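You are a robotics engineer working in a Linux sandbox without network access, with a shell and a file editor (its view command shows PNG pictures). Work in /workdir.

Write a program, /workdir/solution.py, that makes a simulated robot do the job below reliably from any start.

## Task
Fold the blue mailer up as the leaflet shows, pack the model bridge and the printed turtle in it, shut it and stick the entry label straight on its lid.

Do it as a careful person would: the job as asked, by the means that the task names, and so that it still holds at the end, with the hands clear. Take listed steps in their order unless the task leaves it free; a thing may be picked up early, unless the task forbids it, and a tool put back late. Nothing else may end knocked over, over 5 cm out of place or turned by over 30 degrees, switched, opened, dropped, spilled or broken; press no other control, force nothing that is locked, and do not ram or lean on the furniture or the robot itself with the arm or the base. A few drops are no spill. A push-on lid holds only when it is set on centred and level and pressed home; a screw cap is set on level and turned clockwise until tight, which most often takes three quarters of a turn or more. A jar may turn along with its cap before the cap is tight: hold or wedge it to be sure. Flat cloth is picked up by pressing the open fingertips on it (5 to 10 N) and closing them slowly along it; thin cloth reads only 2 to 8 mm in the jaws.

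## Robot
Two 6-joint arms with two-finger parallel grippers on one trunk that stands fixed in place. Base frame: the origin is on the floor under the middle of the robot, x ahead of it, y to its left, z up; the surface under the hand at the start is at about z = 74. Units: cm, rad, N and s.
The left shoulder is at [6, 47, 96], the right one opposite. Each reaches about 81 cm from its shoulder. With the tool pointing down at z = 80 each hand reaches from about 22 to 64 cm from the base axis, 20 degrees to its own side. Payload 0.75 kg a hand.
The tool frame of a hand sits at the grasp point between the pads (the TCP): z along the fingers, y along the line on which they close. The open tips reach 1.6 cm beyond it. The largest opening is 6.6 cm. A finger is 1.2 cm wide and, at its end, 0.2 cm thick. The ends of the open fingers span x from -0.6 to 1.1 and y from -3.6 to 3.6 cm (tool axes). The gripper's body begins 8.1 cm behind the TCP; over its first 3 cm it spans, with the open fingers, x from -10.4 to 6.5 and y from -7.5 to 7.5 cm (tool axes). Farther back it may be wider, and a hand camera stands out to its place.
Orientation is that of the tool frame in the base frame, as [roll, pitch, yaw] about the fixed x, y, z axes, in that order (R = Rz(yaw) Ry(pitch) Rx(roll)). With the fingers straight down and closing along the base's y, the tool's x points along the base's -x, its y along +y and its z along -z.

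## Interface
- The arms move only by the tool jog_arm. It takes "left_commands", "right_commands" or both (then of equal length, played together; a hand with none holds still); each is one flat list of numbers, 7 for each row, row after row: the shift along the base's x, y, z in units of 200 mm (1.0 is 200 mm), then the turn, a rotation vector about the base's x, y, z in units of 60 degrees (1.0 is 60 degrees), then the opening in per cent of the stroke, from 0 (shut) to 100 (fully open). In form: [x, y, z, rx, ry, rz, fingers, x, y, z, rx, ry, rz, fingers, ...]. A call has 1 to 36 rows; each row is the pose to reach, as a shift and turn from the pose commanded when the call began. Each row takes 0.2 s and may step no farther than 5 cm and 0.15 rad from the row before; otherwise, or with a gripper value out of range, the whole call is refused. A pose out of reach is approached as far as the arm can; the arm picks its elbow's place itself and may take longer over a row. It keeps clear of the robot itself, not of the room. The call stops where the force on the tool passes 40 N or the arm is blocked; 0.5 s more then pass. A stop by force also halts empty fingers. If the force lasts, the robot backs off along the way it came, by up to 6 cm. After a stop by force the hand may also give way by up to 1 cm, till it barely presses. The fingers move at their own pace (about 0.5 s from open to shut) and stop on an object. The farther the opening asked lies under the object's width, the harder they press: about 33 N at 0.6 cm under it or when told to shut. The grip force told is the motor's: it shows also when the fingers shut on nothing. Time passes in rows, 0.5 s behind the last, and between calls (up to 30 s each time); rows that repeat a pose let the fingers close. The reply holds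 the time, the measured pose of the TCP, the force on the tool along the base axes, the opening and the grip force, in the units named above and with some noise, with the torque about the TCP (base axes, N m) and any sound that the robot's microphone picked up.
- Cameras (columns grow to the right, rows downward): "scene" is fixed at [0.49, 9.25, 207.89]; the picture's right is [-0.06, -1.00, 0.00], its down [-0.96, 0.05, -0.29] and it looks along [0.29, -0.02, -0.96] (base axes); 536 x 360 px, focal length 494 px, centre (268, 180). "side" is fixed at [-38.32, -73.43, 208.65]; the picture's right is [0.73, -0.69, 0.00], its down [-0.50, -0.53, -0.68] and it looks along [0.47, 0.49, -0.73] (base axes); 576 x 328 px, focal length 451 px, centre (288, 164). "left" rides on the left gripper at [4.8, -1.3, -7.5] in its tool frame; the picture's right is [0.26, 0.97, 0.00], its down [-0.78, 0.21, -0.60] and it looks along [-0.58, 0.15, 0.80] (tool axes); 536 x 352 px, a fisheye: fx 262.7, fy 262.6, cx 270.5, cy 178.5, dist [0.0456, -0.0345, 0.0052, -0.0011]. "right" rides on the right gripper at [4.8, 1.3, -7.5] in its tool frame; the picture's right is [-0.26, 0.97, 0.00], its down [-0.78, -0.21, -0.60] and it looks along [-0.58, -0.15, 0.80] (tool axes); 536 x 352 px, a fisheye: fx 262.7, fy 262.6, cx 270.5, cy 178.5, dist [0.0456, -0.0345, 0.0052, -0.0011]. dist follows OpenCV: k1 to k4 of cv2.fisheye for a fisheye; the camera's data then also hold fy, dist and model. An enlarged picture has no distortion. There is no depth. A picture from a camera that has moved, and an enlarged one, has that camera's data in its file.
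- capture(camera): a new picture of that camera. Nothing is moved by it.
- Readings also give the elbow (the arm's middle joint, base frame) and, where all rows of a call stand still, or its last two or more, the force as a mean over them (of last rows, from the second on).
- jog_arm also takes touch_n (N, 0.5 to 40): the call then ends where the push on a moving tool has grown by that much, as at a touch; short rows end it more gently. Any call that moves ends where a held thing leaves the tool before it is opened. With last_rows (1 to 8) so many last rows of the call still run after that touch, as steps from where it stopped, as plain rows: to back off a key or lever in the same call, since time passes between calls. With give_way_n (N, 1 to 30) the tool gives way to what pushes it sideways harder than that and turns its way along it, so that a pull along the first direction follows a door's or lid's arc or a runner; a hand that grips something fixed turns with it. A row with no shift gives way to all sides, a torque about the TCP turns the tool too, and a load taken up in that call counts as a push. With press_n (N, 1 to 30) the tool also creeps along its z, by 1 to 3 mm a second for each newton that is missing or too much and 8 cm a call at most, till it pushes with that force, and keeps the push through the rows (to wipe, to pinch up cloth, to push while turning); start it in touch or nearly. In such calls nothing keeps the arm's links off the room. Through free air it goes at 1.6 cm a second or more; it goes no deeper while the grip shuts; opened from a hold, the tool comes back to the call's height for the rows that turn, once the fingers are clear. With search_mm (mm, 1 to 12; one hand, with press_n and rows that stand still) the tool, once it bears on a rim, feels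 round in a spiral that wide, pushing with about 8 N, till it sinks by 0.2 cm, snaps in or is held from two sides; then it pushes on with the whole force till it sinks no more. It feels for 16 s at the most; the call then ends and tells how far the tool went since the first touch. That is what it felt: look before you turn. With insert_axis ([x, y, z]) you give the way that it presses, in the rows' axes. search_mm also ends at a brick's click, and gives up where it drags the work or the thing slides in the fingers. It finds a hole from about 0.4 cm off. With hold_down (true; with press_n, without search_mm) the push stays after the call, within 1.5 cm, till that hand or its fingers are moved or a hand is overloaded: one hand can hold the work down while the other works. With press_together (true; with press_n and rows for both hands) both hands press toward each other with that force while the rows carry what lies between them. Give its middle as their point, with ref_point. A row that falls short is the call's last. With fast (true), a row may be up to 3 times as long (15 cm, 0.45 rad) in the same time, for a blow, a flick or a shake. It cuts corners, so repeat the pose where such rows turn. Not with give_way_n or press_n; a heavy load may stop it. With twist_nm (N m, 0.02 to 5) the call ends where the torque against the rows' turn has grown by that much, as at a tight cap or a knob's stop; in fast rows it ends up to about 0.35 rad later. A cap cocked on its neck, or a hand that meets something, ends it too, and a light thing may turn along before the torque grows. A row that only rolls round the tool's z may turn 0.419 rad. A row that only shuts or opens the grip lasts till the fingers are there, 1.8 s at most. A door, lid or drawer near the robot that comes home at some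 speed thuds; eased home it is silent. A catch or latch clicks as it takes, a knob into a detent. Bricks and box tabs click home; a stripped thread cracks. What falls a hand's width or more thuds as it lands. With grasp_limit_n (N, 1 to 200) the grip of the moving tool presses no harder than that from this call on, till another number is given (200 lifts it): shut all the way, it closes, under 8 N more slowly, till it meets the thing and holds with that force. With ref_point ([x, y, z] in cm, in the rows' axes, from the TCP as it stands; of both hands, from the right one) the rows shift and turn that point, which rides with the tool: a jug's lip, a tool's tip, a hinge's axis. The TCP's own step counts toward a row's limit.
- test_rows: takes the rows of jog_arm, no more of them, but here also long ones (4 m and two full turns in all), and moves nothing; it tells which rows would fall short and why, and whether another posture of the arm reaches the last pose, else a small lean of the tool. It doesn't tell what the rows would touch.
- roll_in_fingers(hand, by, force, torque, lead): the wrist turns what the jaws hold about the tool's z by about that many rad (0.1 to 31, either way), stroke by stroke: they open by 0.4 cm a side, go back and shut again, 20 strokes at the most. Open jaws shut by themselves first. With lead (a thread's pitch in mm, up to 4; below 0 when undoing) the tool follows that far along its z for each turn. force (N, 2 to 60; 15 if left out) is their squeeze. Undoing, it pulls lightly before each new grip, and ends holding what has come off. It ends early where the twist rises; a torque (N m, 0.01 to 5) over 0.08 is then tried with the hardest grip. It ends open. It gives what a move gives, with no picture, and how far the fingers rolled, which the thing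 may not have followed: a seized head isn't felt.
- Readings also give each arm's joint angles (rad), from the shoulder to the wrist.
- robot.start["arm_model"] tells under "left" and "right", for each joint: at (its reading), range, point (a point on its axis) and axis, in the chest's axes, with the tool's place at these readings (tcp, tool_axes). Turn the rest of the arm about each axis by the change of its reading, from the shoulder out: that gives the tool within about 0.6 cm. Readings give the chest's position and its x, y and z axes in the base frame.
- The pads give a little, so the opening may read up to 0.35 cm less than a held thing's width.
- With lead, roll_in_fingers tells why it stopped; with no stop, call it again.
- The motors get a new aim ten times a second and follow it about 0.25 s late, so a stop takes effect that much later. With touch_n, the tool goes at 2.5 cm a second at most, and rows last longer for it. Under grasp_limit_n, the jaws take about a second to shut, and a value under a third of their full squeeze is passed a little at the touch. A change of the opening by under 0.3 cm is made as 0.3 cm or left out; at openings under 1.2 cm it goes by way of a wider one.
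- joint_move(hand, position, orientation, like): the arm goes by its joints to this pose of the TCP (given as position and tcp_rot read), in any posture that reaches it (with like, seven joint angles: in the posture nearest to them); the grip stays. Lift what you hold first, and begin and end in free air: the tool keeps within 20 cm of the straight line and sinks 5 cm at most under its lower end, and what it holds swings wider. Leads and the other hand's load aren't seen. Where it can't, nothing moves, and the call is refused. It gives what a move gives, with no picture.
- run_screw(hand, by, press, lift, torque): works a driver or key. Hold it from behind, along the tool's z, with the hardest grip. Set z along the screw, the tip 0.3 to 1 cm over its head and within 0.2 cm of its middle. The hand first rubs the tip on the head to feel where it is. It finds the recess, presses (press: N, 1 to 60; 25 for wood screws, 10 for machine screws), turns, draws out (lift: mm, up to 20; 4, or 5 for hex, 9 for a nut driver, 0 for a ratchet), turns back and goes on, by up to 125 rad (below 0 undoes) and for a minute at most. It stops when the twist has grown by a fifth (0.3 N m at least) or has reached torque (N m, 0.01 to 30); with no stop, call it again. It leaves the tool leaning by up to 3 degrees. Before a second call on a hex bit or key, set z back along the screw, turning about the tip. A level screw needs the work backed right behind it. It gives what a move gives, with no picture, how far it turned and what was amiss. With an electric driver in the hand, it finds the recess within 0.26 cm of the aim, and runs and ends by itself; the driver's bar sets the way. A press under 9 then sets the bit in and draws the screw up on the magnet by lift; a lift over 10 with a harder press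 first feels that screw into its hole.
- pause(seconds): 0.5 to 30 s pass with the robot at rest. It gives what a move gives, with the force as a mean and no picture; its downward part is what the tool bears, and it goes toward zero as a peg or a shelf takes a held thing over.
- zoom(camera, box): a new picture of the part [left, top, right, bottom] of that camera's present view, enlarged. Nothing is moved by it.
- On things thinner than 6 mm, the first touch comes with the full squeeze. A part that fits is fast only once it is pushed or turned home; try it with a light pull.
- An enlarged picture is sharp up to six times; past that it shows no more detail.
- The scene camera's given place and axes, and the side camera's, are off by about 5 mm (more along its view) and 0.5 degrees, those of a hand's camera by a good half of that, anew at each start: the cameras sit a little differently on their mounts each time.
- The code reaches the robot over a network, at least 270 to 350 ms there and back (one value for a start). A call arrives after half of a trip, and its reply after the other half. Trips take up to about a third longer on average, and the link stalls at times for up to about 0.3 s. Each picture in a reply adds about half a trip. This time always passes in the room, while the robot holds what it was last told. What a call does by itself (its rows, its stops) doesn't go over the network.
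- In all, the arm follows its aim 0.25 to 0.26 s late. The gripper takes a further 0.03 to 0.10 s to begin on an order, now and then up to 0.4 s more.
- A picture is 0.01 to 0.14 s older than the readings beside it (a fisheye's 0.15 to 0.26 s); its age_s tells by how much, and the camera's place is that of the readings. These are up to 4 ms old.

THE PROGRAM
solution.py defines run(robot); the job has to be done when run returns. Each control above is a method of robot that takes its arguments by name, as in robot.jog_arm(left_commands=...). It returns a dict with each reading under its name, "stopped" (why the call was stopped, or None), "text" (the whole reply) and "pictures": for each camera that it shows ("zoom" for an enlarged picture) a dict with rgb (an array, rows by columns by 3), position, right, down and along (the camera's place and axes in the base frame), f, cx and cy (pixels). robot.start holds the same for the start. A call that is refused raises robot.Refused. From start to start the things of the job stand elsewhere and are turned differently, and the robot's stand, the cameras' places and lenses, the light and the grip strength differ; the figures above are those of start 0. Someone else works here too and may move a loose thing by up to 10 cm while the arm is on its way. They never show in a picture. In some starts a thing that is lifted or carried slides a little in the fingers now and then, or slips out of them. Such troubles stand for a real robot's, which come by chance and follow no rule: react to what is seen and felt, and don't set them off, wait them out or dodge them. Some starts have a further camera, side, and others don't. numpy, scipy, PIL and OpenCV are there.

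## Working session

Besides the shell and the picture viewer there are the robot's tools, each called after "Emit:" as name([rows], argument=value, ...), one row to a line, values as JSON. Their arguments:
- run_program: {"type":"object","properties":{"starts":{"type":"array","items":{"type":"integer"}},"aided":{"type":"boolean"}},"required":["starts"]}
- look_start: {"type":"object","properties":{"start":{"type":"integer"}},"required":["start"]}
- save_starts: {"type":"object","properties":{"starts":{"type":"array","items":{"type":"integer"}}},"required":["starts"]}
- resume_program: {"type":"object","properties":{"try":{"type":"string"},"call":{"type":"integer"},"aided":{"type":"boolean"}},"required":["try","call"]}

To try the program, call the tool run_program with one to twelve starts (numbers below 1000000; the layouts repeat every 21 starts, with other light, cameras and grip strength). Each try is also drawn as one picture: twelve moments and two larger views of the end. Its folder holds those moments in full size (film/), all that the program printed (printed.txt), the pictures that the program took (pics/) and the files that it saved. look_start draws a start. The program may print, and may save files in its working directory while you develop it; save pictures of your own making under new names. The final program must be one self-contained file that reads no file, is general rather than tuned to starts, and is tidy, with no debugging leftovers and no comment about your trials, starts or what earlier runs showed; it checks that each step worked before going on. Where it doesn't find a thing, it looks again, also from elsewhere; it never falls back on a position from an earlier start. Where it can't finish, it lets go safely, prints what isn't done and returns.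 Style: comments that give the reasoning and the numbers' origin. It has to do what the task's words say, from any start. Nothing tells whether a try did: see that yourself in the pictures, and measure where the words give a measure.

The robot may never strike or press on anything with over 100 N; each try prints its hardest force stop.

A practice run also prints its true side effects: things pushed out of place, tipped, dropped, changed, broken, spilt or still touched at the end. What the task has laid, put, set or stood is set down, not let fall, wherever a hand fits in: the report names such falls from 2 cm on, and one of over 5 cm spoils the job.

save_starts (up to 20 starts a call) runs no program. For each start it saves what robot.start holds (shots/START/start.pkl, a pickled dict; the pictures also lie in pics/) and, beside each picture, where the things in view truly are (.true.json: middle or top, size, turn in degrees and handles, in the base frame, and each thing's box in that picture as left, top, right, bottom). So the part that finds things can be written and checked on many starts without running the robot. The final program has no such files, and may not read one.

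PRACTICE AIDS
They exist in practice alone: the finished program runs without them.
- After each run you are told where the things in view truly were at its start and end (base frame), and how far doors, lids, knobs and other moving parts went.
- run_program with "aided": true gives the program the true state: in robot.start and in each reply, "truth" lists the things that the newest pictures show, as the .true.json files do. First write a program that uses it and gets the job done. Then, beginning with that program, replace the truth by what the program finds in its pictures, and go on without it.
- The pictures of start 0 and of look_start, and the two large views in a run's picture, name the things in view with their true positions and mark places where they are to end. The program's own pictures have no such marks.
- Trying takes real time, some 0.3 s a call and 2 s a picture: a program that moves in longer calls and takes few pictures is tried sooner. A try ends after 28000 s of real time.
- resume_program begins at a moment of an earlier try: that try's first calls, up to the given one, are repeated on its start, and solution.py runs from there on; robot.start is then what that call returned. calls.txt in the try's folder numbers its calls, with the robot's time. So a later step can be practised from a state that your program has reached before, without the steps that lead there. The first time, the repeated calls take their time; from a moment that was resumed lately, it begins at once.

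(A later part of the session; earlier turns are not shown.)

```bash
cd /workdir && ls && wc -l src/*
```

```text
__pycache__
bak106
bak115
bak120
dev
dryall.sh
last.sh
lt.sh
mk.sh
mont.py
pics
runs
shots
solution.py
src
start0
sum.sh
tr.sh
   112 src/00_head.py
   329 src/10_motion.py
   151 src/15_room.py
    98 src/20_mailer.py
    26 src/25_things.py
   354 src/30_vision.py
   373 src/40_fold.py
    56 src/45_label.py
   169 src/50_place.py
   404 src/55_bench.py
   266 src/60_job.py
  2338 total
```

```bash
cd /workdir && ls runs/121_start119 runs/121_start119/pics | tail -40 && cat runs/121_start119/printed.txt && tail -30 runs/121_start119/calls.txt
```

```text
567_zoom.json
567_zoom.png
568_zoom.json
568_zoom.png
571_zoom.json
571_zoom.png
572_zoom.json
572_zoom.png
573_zoom.json
573_zoom.png
575_zoom.json
575_zoom.png
576_zoom.json
576_zoom.png
577_zoom.json
577_zoom.png
589_zoom.json
589_zoom.png
590_zoom.json
590_zoom.png
593_zoom.json
593_zoom.png
594_zoom.json
594_zoom.png
595_zoom.json
595_zoom.png
607_zoom.json
607_zoom.png
608_zoom.json
608_zoom.png
610_zoom.json
610_zoom.png
611_zoom.json
611_zoom.png
612_zoom.json
612_zoom.png
625_zoom.json
625_zoom.png
626_zoom.json
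626_zoom.png
Stopped, because the lid does not stay shut. Not done: shut the lid; stick the label on.
543 1278.9 s jog_arm
544 1280.4 s jog_arm
545 1282.1 s jog_arm
546 1285.3 s jog_arm
547 1290.8 s jog_arm
548 1293.2 s jog_arm
549 1295.8 s jog_arm
550 1300.8 s jog_arm
551 1301.1 s zoom
552 1301.6 s zoom
553 1306.4 s jog_arm
554 1306.7 s zoom
555 1307.4 s zoom
556 1307.9 s zoom
557 1309.3 s jog_arm
558 1311.1 s jog_arm
559 1317.3 s jog_arm
560 1321.1 s jog_arm
561 1322.5 s jog_arm
562 1324.2 s jog_arm
563 1327.4 s jog_arm
564 1332.8 s jog_arm
565 1335.3 s jog_arm
566 1337.9 s jog_arm
567 1342.8 s jog_arm
568 1343.2 s zoom
569 1343.7 s zoom
570 1345.5 s jog_arm
571 1347.8 s jog_arm
572 1352.3 s jog_arm
```

```bash
cd /workdir
cat src/00_head.py src/20_mailer.py src/25_things.py src/30_vision.py
```

```text
"""Fold the blue mailer, pack the bridge and the turtle in it, shut it and stick the label on.

The program keeps a model of the mailer (its place and the angle of every crease) and fits it to
pictures before and after each fold. The flat blank first serves as a target from which the arms'
and cameras' errors are learnt. One hand then folds while the other holds the card down, and a
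fold that has not come out as it should is made again.

Lengths are in cm, forces in N and angles in degrees, but for the joints, which are in rad.
"""
import collections
import contextlib
import copy
import functools
import itertools
import re

import cv2
import numpy as np
from scipy import ndimage
from scipy.optimize import approx_fprime, least_squares
from scipy.spatial import ConvexHull
from scipy.spatial.transform import Rotation

HANDS = ("left", "right")
SIDE = {"left": -1, "right": 1}           # which end of the mailer a hand works at
OTHER = {"left": "right", "right": "left"}
TABLE_Z = 74.0                            # as the task gives it
U, V, UP = np.eye(3)


class Trouble(Exception):
    """A step cannot be done, or did not work."""


class OutOfReach(Trouble):
    """An arm cannot take a pose."""


# ---------------------------------------------------------------- geometry

def unit(v):
    v = np.asarray(v, float)
    return v / np.linalg.norm(v, axis=-1, keepdims=True)


def sind(a):
    return np.sin(np.radians(a))


def cosd(a):
    return np.cos(np.radians(a))


def wrap(a, period=360.0):
    return (a + period / 2) % period - period / 2


def rx(a):
    c, s = cosd(a), sind(a)
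    return np.array([[1, 0, 0], [0, c, -s], [0, s, c]])


def ry(a):
    c, s = cosd(a), sind(a)
    return np.array([[c, 0, s], [0, 1, 0], [-s, 0, c]])


def rz(a):
    c, s = cosd(a), sind(a)
    return np.array([[c, -s, 0], [s, c, 0], [0, 0, 1]])


def from_rotvec(v):
    return cv2.Rodrigues(np.asarray(v, float))[0]


def to_rotvec(R):
    return Rotation.from_matrix(R).as_rotvec()


class Frame:
    """A rigid placement: local points -> outer points."""

    def __init__(self, p=(0, 0, 0), R=None):
        self.p = np.array(p, float)
        self.R = np.eye(3) if R is None else R

    def __call__(self, points):
        return np.asarray(points, float) @ self.R.T + self.p

    def __matmul__(self, other):
        return Frame(self(other.p), self.R @ other.R)

    def inv(self):
        return Frame(-self.R.T @ self.p, self.R.T)

    @property
    def yaw(self):
        return np.degrees(np.arctan2(self.R[1, 0], self.R[0, 0]))


def stacked(frames):
    return Frame([frame.p for frame in frames], np.array([frame.R for frame in frames]))


def blend(a, b, share):
    return Frame(a.p + share * (b.p - a.p), from_rotvec(share * to_rotvec(b.R @ a.R.T)) @ a.R)


def apart(a, b, size=10):
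    """How far two frames put a thing of this size from itself."""
    return np.linalg.norm(a.p - b.p) + size * np.linalg.norm(to_rotvec(b.R @ a.R.T))


# ---------------------------------------------------------------- the mailer
# Mailer frame: u to the right, v toward the lid, z up, origin under the middle of the
# floor. All sizes were measured on enlarged pictures of the flat blank.

CARD = 0.28                               # thickness; the creases lie at half of it
HALF_U, HALF_V, WALL = 8.83, 4.65, 5.7    # floor's half sizes, height of the walls
EAR_U, EAR_END = 8.49, 12.7
TOP_U, INNER_U, INNER_END = 14.53, 15.2, 20.7
LID_V, TUCK_V, TUCK_END = 10.35, 19.3, 24.45
WING_U, WING_END = 7.73, 12.5
FLOOR = block((-HALF_U, HALF_U), (-HALF_V, HALF_V), [0])
SHUT_BOX = Shape([np.vstack([FLOOR, FLOOR + (WALL + CARD) * UP])])


def both_halves(half):
    return half + [(-u, v) for u, v in half[::-1]]


def list_panels():
    """Name: parent, direction from the crease to the free end, crease's place, outline."""
    panels = {
        "floor": (None, 0, 0, both_halves([(HALF_U, -HALF_V), (HALF_U, HALF_V)])),
        "front wall": ("floor", -90, HALF_V, both_halves([(EAR_U, -LID_V), (EAR_U, -HALF_V)])),
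        "back wall": ("floor", 90, HALF_V, both_halves([(EAR_U, HALF_V), (EAR_U, LID_V)])),
        "lid": ("back wall", 90, LID_V, both_halves([(WING_U, LID_V), (WING_U, TUCK_V)])),
        "tuck flap": ("lid", 90, TUCK_V, both_halves([(7.25, TUCK_V), (7.25, 22.45), (6.98, 23.45),
                                                     (6.25, 24.18), (5.25, TUCK_END)]))}
    ear = [(EAR_U, 5.0), (EAR_END, 5.0), (EAR_END, 8.55), (10.3, 10.05), (EAR_U, 10.1)]
    for hand, s in SIDE.items():
        for name, parent, crease, outline in (
                ("front ear", "front wall", EAR_U, [(u, -v) for u, v in ear[::-1]]),
                ("back ear", "back wall", EAR_U, ear),
                ("outer wall", "floor", HALF_U, [(HALF_U, -4.75), (TOP_U, -4.75), (TOP_U, 4.75), (HALF_U, 4.75)]),
                ("wall top", hand + " outer wall", TOP_U,
                 [(TOP_U, -4.35), (INNER_U, -4.35), (INNER_U, 4.35), (TOP_U, 4.35)]),
                ("inner wall", hand + " wall top", INNER_U,
                 [(INNER_U, -4.33), (INNER_END, -4.05), (INNER_END, 4.05), (INNER_U, 4.33)]),
                ("lid wing", "lid", WING_U, [(WING_U, 10.6), (8.6, 10.8), (10, 11.6), (11.4, 12.9),
                                             (WING_END, 14.4), (WING_END, 17.0), (WING_U, 18.65)])):
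            panels[f"{hand} {name}"] = (parent, 90 - 90 * s, crease, [(s * u, v) for u, v in outline[::s]])
    return panels


def cut_faces(name):
    """Those narrow faces of a panel that are no creases, as rows of indices into its corners."""
    outline = np.array(PANELS[name][3])
    count = len(outline)
    creases = [np.isclose(outline @ (cosd(direction), sind(direction)), crease)
               for other, (parent, direction, crease, _) in PANELS.items() if parent and name in (other, parent)]
    return np.array([(i, j, j + count, i + count) for i, j in zip(range(count), np.roll(range(count), -1))
                     if not any(on[i] and on[j] for on in creases)], int).reshape(-1, 4)


PANELS = list_panels()
CUT_FACES = {name: cut_faces(name) for name in PANELS}


class Mailer:
    """Where the mailer lies and how far each crease is folded (degrees)."""

    def __init__(self, frame, folds=None):
        self.frame = frame
        self.folds = {**dict.fromkeys(PANELS, 0.0), **(folds or {})}

    def folded(self, folds):
        return Mailer(self.frame, {**self.folds, **folds})

    def panel(self, name):
        """Takes points of the flat blank to where this panel has them, in the mailer frame."""
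        parent, direction, crease, _ = PANELS[name]
        if parent is None:
            return Frame()
        R = rz(direction) @ ry(-self.folds[name]) @ rz(-direction)
        pivot = rz(direction) @ (crease, 0, CARD / 2)
        return self.panel(parent) @ Frame(pivot - R @ pivot, R)

    def corners(self, name, z=CARD / 2):
        """A panel's outline in the base frame."""
        return (self.frame @ self.panel(name))([(u, v, z) for u, v in PANELS[name][3]])

    def slabs(self):
        """Each panel's corners in the base frame: those of its outer face, then those of its inner face."""
        return {name: (self.frame @ self.panel(name))([(u, v, z) for z in (0, CARD) for u, v in PANELS[name][3]])
                for name in PANELS}

    @property
    def showing(self):
        """The panels that are not shut in."""
        return [name for name in PANELS
                if not ("ear" in name and self.folds[name.split()[0] + " wall top"] > 80)
                and not (PANELS[name][0] == "lid" and self.folds["lid"] > 80 and self.folds[name] > 80)]

    def shape(self):
        return Shape(list(self.slabs.values()))


# ---------------------------------------------------------------- the toys and the label

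def rectangle(x, y):
    return np.array([(-x, -y), (x, -y), (x, y), (-x, y)])


def oval(x, y, half_x, half_y):
    return np.array([(x + half_x * cosd(a), y + half_y * sind(a)) for a in range(0, 360, 30)])


# A toy's main colour and by how much that leads, the height at which its outline is widest,
# that outline, its width, its bulk, and its place in the box (mailer frame).
Toy = collections.namedtuple("Toy", "name colour purity level outlines width bulk place")
BRIDGE = Toy("bridge", 0, 0.24, 0.9, [rectangle(4.0, 1.3)], 2.6, block((-4, 0, 4), (-1.3, 1.3), (0, 1.8)),
             Frame((-2.7, 0.1, CARD), rz(180)))
TURTLE = Toy("turtle", 1, 0.08, 0.6,
             [oval(0, 0, 2.2, 1.85), oval(2.6, 0, 0.75, 0.5)]
             + [oval(x, y, 0.5, 0.45) for x in (-1.35, 1.35) for y in (-1.7, 1.7)],
             4.2, block((-2.2, 3.3), (-2.1, 2.1), (0, 1.7)), Frame((3.9, 0.1, CARD), rz(-90)))
TOYS = (TURTLE, BRIDGE)

LABEL_HALF = (3.0, 3.5)
LABEL_Z = TABLE_Z + 7.5                   # on top of its feeder
FEEDER = block((-6, 6), (-1.1, 10.7), (-15, 0))       # in the label's frame


# ---------------------------------------------------------------- seeing
# There is no depth, but each thing has its own colour and a known height. A true find matches
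# its outline by 0.7 or more, or by half of that where hands or shadows hide much of it.

def nudged(frame, by):
    """A frame shifted (cm) and turned (rad) in its own axes."""
    return frame @ Frame(by[:3], from_rotvec(by[3:]))


def on_table(x, y, yaw):
    return Frame((x, y, TABLE_Z), rz(yaw))


def fill(image, outline, value):
    cv2.fillConvexPoly(image, np.round(16 * np.clip(outline, -2e4, 2e4)).astype(np.int32), value, shift=4)


def sample(image, pixels):
    return ndimage.map_coordinates(image, pixels.T[::-1], order=1, mode="nearest")


class Camera:
    """The camera that took a picture, without distortion: enlarged pictures have none."""

    def __init__(self, rig, name, picture):
        self.rig, self.name = rig, name
        self.size = np.array(picture["rgb"].shape[1::-1])
        f, cx, cy = (picture[key] for key in ("f", "cx", "cy"))
        self.lens = np.array([[f, 0, cx - 0.5], [0, f, cy - 0.5], [0, 0, 1]])     # indices count from a pixel's middle
        self.given = camera_frame(picture)
        if name in HANDS:
            self.q = rig[name].inverse(self.given @ rig[name].camera.inv())[0]
        self.place()

    def place(self):
        """Work out where the camera truly was, from the present calibration."""
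        if self.name in HANDS:
            arm = self.rig[self.name]
            self.tool = arm.forward(self.q + arm.offsets)
            self.eye = nudged(self.tool @ arm.camera, arm.mount)
        else:
            self.eye = nudged(self.given, self.rig.scene_mount)

    def pixels(self, points):
        seen = (np.asarray(points, float) - self.eye.p) @ self.eye.R
        return seen[..., :2] / np.maximum(seen[..., 2:], 0.5) * self.lens[0, 0] + self.lens[:2, 2]

    def points(self, pixels, z):
        """What these pixels show if it lies at the height z."""
        rays = np.c_[(pixels - self.lens[:2, 2]) / self.lens[0, 0], np.ones(len(pixels))] @ self.eye.R.T
        return self.eye.p + rays * (z - self.eye.p[2]) / np.minimum(rays[:, 2:], -1e-3)

    def grain(self, point):
        """The size of a pixel there."""
        return np.linalg.norm(point - self.eye.p) / self.lens[0, 0]


class View(Camera):
    """A picture, and what its colours tell."""

    def __init__(self, rig, name, picture):
        super().__init__(rig, name, picture)
        self.rgb = cv2.GaussianBlur(picture["rgb"].astype(np.float32), (0, 0), 0.7)
        self.shares = self.rgb / (self.rgb.sum(2, keepdims=True) + 30)
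        red, green, blue = np.moveaxis(self.shares, 2, 0)
        # In any light the card reads over 0.2, the table about -0.18 and the black robot about 0.
        self.blue = blue - red
        self.wood = (self.blue < -0.09) & (np.abs(red - green - 0.1) < 0.055)
        self.level = np.median(self.rgb[self.wood].mean(1)) if self.wood.any() else 130
        self.light = self.rgb.mean(2) / self.level
        # 1 on the card's faces, -1 on its brown cut edges and beside it, 0 where it may be hidden.
        self.card = (np.clip((self.blue - 0.12) / 0.06, 0, 1)
                     - np.clip((0.05 - self.blue) / 0.05, 0, 1) * np.clip((self.light - 0.45) / 0.15, 0, 1))
        self.card[self.shows(BRIDGE) | self.shows(TURTLE)] = 0
        for arm in rig.arms.values():
            forearm = np.vstack([joint + block(*3 * [(-3, 3)]) for joint in arm.links(arm.q + arm.offsets)[:2]])
            parts = [forearm] + [arm.pose.tool(part) for part in hand_shape(arm.hand, round(arm.read_gap)).parts]
            for part in parts[-2:] if arm.hand == name else parts:    # a hand sees only its own fingers
                self.hide(part)

    def hide(self, corners):
        """Take nothing for known about the card behind a convex thing."""
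        if self.eye.inv()(corners)[:, 2].max() > 1:
            fill(self.card, cv2.convexHull(np.float32(self.pixels(corners))), 0)

    def shows(self, toy):
        """The pixels that have a toy's colour."""
        return self.shares[..., toy.colour] - np.delete(self.shares, toy.colour, 2).max(2) > toy.purity

    def render(self, mailer):
        """1 where the card's faces would show: what lies flat is painted first, then the rest from far to near."""
        def order(name):
            return mailer.slabs[name][:, 2].max() > TABLE_Z + 1, -self.grain(mailer.slabs[name].mean(0))

        image = np.zeros(self.card.shape, np.uint8)
        for name in sorted(mailer.showing, key=order):
            corners = np.float32(self.pixels(mailer.slabs[name]))
            fill(image, cv2.convexHull(corners), 1)
            for face in corners[CUT_FACES[name]]:
                if cv2.contourArea(face, oriented=True) < 0:
                    fill(image, face, 0)
        return image

    def card_edges(self):
        """Where card borders on the table, to a fraction of a pixel, and the directions to the table."""
        mask = (self.blue > 0.05).astype(np.uint8)
        rows, columns = np.nonzero(mask > cv2.erode(mask, cv2.getStructuringElement(cv2.MORPH_CROSS, (3, 3))))
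        slope = np.column_stack([g[rows, columns] for g in np.gradient(self.blue)[::-1]]) + 1e-9
        out = -unit(slope)
        beyond = (self.blue[rows, columns] - 0.05) / np.linalg.norm(slope, axis=1)
        pixels = np.c_[columns, rows] + out * beyond[:, None]
        sure = (sample(self.blue, pixels - 2.5 * out) > 0.15) & (sample(self.blue, pixels + 2.5 * out) < -0.08)
        return pixels[sure], out[sure]


class Chart:
    """A level grid, for looking at the table straight from above."""

    def __init__(self, low, high, scale):
        self.low, self.scale = np.array(low, float), scale
        self.size = tuple(np.round((np.array(high) - low) * scale).astype(int))

    def cells(self, points):
        return (np.asarray(points)[..., :2] - self.low) * self.scale

    def points(self, cells):
        return np.asarray(cells) / self.scale + self.low

    def drawn(self, outlines, margin=0.0):
        """A mask of the hulls of some sets of points, and of a margin round them."""
        image = np.zeros(self.size[::-1], np.uint8)
        for outline in outlines:
            fill(image, cv2.convexHull(np.float32(self.cells(outline))), 1)
        width = 2 * round(margin * self.scale) + 1
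        return cv2.dilate(image, cv2.getStructuringElement(cv2.MORPH_ELLIPSE, (width, width)))

    def seen(self, view, image, z):
        """One of a view's images, as if all that it shows lay at the height z."""
        rays = np.column_stack([U / self.scale, V / self.scale, np.r_[self.low, z] - view.eye.p])
        return cv2.warpPerspective(image, view.lens @ view.eye.R.T @ rays, self.size,
                                   flags=cv2.INTER_LINEAR | cv2.WARP_INVERSE_MAP)


BENCH = Chart((0, -75), (100, 75), 3)                 # all that the arms reach


def best_match(chart, image, outlines, margin, yaws=range(-180, 180, 3)):
    """Where a shape lies best in an image that is 1 inside it and -1 round it, and how well (up to 1)."""
    reach = np.ceil(max(np.linalg.norm(outline, axis=1).max() for outline in outlines) + margin)
    patch, best = Chart((-reach, -reach), (reach, reach), chart.scale), []
    image = np.pad(np.float32(image), patch.size[0] // 2)
    for yaw in yaws:
        turned = [np.asarray(outline) @ rz(yaw)[:2, :2].T for outline in outlines]
        pattern = 2 * np.float32(patch.drawn(turned)) - patch.drawn(turned, margin)
        _, match, _, cell = cv2.minMaxLoc(cv2.matchTemplate(image, pattern, cv2.TM_CCORR))
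        best.append((match / np.abs(pattern).sum(), *chart.points(cell), yaw))
    match, *place = max(best)
    return on_table(*place), match


def largest_patch(mask):
    patches = ndimage.label(mask)[0]
    return patches == 1 + np.argmax(np.bincount(patches.ravel(), minlength=2)[1:])


def find_table(view):
    """The outline of as much of the table as the view shows; what lies on it may cut it into patches."""
    wood = BENCH.seen(view, np.float32(view.wood), TABLE_Z) > 0.5
    patches = ndimage.label(ndimage.binary_opening(wood, iterations=2))[0]
    sizes = np.bincount(patches[patches > 0], minlength=1)
    cells = np.argwhere(sizes[patches] > 0.15 * sizes.max())[:, ::-1]
    return BENCH.points(cells[ConvexHull(cells).vertices]) if len(cells) > 9000 else None


def find_mailer(view, mailer, turns):
    """Search the whole table for the mailer's outline, turned by one of `turns` from where it was."""
    outlines = [(view.points(view.pixels(slab), TABLE_Z) - mailer.frame.p)[:, :2] for slab in mailer.slabs.values()]
    place, match = best_match(BENCH, BENCH.seen(view, view.card, TABLE_Z), outlines, 1.4, turns)
    return Mailer(place @ Frame(R=mailer.frame.R), mailer.folds) if match > 0.35 else None


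def find_leaflet(view, table):
    """The corners of the leaflet's stand: it is 42 cm wide and 27 high, and leans back by 14."""
    paper = np.float32(view.light > 0.6) - 2 * view.wood - (view.card > 0)
    foot = [(0, -21), (9, -21), (9, 21), (0, 21)]
    place, match = best_match(BENCH, BENCH.seen(view, paper, TABLE_Z) * BENCH.drawn([table]), [foot], 3, range(-45, 46))
    corners = np.r_[block((-0.3, 14), (-21.5, 21.5), (-9, 0)), block([13.7], (-21.5, 21.5), [27.5])]
    return place(corners) if match > 0.3 else None


def label_paper(chart, view, z):
    """What is white at the height z, with the print on it filled in."""
    white = np.float32((view.light > 0.8) & ~view.wood & (view.blue <= 0.12))
    return cv2.morphologyEx(chart.seen(view, white, z), cv2.MORPH_CLOSE, np.ones((chart.scale,) * 2))


def label_in(view, frame):
    """How the label lies in a frame in whose plane it is expected; the fingers may hide some of it."""
    chart, view = Chart((-7, -7), (7, 7), 13), copy.copy(view)
    view.eye = frame.inv() @ view.eye
    ground = chart.seen(view, np.float32(view.wood | (view.blue > 0.12)), 0)
    image = label_paper(chart, view, 0) - ground
    place, match = best_match(chart, image, [rectangle(*LABEL_HALF)], 0.8, range(-40, 41))
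    return Frame(place.p - TABLE_Z * UP, place.R) if match > 0.4 else None


def find_label(view):
    """The white label on the dark feeder, with its y axis pointing into that: roughly, then finely."""
    chart = BENCH
    for _ in range(2):
        white = label_paper(chart, view, LABEL_Z)
        dark = chart.seen(view, np.float32(view.light < 0.65), LABEL_Z) * (1 - white)
        image = white - dark - 0.5 * chart.seen(view, np.float32(view.wood), LABEL_Z)
        place, match = best_match(chart, image, [rectangle(*LABEL_HALF)], 1.4, np.arange(0, 180, 9 / chart.scale))
        ahead, behind = (sample(dark, chart.cells(place(s * block((-4, 0, 4), (5, 7), [0])))).mean() for s in (1, -1))
        chart = Chart(place.p[:2] - 9, place.p[:2] + 9, 13)
    return place @ Frame((LABEL_Z - TABLE_Z) * UP, rz(180 * (behind > ahead))) if match > 0.65 else None


def toy_patch(view, toy):
    """The middle of the largest patch of a toy's colour, and its area (cm2)."""
    cells = np.argwhere(largest_patch(BENCH.seen(view, np.float32(view.shows(toy)), TABLE_Z + toy.level) > 0.5))
    return BENCH.points(cells.sum(0)[::-1] / max(len(cells), 1)), len(cells) / BENCH.scale ** 2


def find_toy(view, toy):
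    """A toy by its colour and outline, with its x axis along it."""
    middle = toy_patch(view, toy)[0]
    chart = Chart(middle - 7, middle + 7, 12)
    mask = chart.seen(view, np.float32(view.shows(toy)), TABLE_Z + toy.level)
    place, match = best_match(chart, 2 * mask - 1, toy.outlines, 0.7)
    return place if match > 0.65 else None


FINGER_CORNERS = np.array([(0.7, -3.4, 1.6), (0.7, 3.4, 1.6)])      # of the open fingers' ends, tool frame


def finger_corners(views):
    """Where a hand's camera shows them: the farthest points of what is grey and dark in all its views."""
    camera = copy.copy(views[0])
    camera.eye = camera.rig[camera.name].camera
    unlike = [np.maximum(np.ptp(view.rgb, axis=2) / view.level, view.light - 0.45) for view in views]
    beside = np.sort(unlike, axis=0)[-2]
    found = []
    for corner in FINGER_CORNERS:
        expected, root = camera.pixels([corner, corner * (0, 1.25, 1)])
        pixels = expected + block(*2 * [np.arange(-20, 20, 0.25)], [0])[:, :2]
        values = sample(beside, pixels).reshape(160, 160)
        finger = pixels[largest_patch(values < np.percentile(values, 65) / 2).ravel()]
        found.append(finger[np.argsort(finger @ (root - expected))[:30]].mean(0))
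    return np.array(found)


def calibrate(rig, views, blank):
    """Fit the joints' offsets and the cameras' mounts so that all views agree on the flat blank's outline.

    Returns where the blank truly lies, and how far its edges remain off (pixels).
    """
    chart, flat = Chart((-30, -20), (30, 35), 40), Mailer(Frame())
    mask = chart.drawn(flat.slabs.values())
    inward, outward = (cv2.distanceTransform(part, cv2.DIST_L2, 0) for part in (mask, 1 - mask))
    beyond = (outward - inward) / chart.scale
    edges = [view.card_edges() for view in views]
    by_hand = [[view for view in views if view.name == hand] for hand in HANDS]
    corners = [(own[0], finger_corners(own)) for own in by_hand]
    # How large each unknown may be (cm and rad), after the robot's data sheet. The last is the blur's
    # share in the outline (pixels).
    sizes = np.r_[2 * ([0.02, 0.02, 0.02, 0.04, 0.04, 0.04] + [0.3] * 3 + [0.005] * 3),
                  0.5, 0.5, 1.0, [0.009] * 3, 5, 5, 0.1, 0.5]

    def adopt(x):
        x = x * sizes
        for hand, part in zip(HANDS, x[:24].reshape(2, 2, 6)):
            rig[hand].offsets, rig[hand].mount = part
        rig.scene_mount = x[24:30]
        for view in views:
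            view.place()
        return blank @ Frame((x[30], x[31], 0), rz(np.degrees(x[32]))), x[33]

    def distances(view, pixels, frame):
        return sample(beyond, chart.cells(frame.inv()(view.points(pixels, TABLE_Z + CARD))))

    def misses(x):
        frame, blur = adopt(x)
        return np.concatenate([distances(view, pixels, frame) / grain - blur for view, pixels, grain in chosen])

    def cost(x, gate):
        """Stray pixels count little; so does each of the others, for those of a view share their errors."""
        outline = 0.3 * np.arctan(misses(x) / (3 * gate))
        fingers = [view.pixels(view.tool(FINGER_CORNERS)) - pixels for view, pixels in corners]
        return np.r_[outline, np.ravel(fingers), x]

    x = np.zeros(len(sizes))
    for gate in (5, 2.5, 1.2, 0.5, 0.25):
        frame, chosen = adopt(x)[0], []
        for view, (pixels, out) in zip(views, edges):
            here = distances(view, pixels, frame)
            grain = np.linalg.norm(view.points(pixels + out, TABLE_Z) - view.points(pixels, TABLE_Z), axis=1)
            agrees = distances(view, pixels + out, frame) - here > 0.6 * grain
            keep = np.flatnonzero(agrees & (np.abs(here) < gate) & (grain < 0.5))
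            keep = keep[::len(keep) // 300 + 1]
            chosen.append((view, pixels[keep], grain[keep]))
        x = least_squares(cost, x, lambda x, gate: approx_fprime(x, cost, 0.01, gate), max_nfev=12, args=(gate,)).x
    return adopt(x)[0], np.median(np.abs(misses(x)))


def fit_mailer(views, mailer, loose, doubts):
    """Bring the model to the pictures: its place, and the creases that are `loose`.

    `doubts` gives a range of angles for each crease that may be anywhere in it. Differences are
    blurred, less and less, so that edges attract each other from afar and still settle finely.
    """
    def model(x):
        return Mailer(on_table(*x[:3]), {**mailer.folds, **dict(zip(loose, x[3:]))})

    def differences(x, blur):
        guess, parts = model(x), []
        for view, (known, blue) in zip(views, evidence):
            shrink = min(1, view.grain(mailer.frame.p) / blur)
            fine = view.render(guess) * known - blue
            coarse = cv2.resize(fine, None, fx=shrink, fy=shrink, interpolation=cv2.INTER_AREA)
            parts.append(cv2.GaussianBlur(coarse, (0, 0), 1).ravel())
        return np.concatenate(parts)

    def scan():
        for name, (low, high) in doubts.items():
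            i = 3 + loose.index(name)
            tries = [np.r_[x[:i], angle, x[i + 1:]] for angle in (x[i], *range(low, high + 1, 5))]
            costs = [np.sum(differences(t, 0.25) ** 2) + 0.01 * abs(t[i] - mailer.folds[name])
                     + 100 * max(0, TABLE_Z - 0.4 - model(t).slabs[name][:, 2].min()) for t in tries]
            x[i] = expected[i] = tries[np.argmin(costs)][i]

    evidence = [(np.abs(view.card), np.maximum(view.card, 0)) for view in views]
    expected = np.array([*mailer.frame.p[:2], mailer.frame.yaw, *(mailer.folds[name] for name in loose)])
    levers = np.array([1, 1, 4] + [5 if name == "lid" else 9 for name in loose])      # what shifts an edge by 1 cm
    trust = np.array([0.1] * 3 + [0.4] * len(loose))
    x = expected.copy()
    for blur in (1.2, 1.0, 0.6, 0.5, 0.3, 0.2, 0.2):
        if blur in (1.2, 0.5):
            scan()
        nudges = np.diag(levers) * blur / 2
        slopes = np.array([(differences(x + d, blur) - differences(x - d, blur)) / blur for d in nudges])
        pull = slopes @ differences(x, blur) + trust ** 2 * (x - expected) / levers
        x -= levers * np.clip(np.linalg.solve(slopes @ slopes.T + np.diag(trust ** 2), pull), -2 * blur, 2 * blur)
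    return model(x)


def agreement(view, mailer):
    """How well a view bears the model out, inside its outline and 1.5 cm round it: up to 1."""
    inside = view.render(mailer)
    pattern = 2.0 * inside - cv2.dilate(inside, np.ones((int(3 / view.grain(mailer.frame.p)),) * 2))
    return np.sum(pattern * view.card) / (1 + np.sum(np.abs(pattern * view.card)))
```

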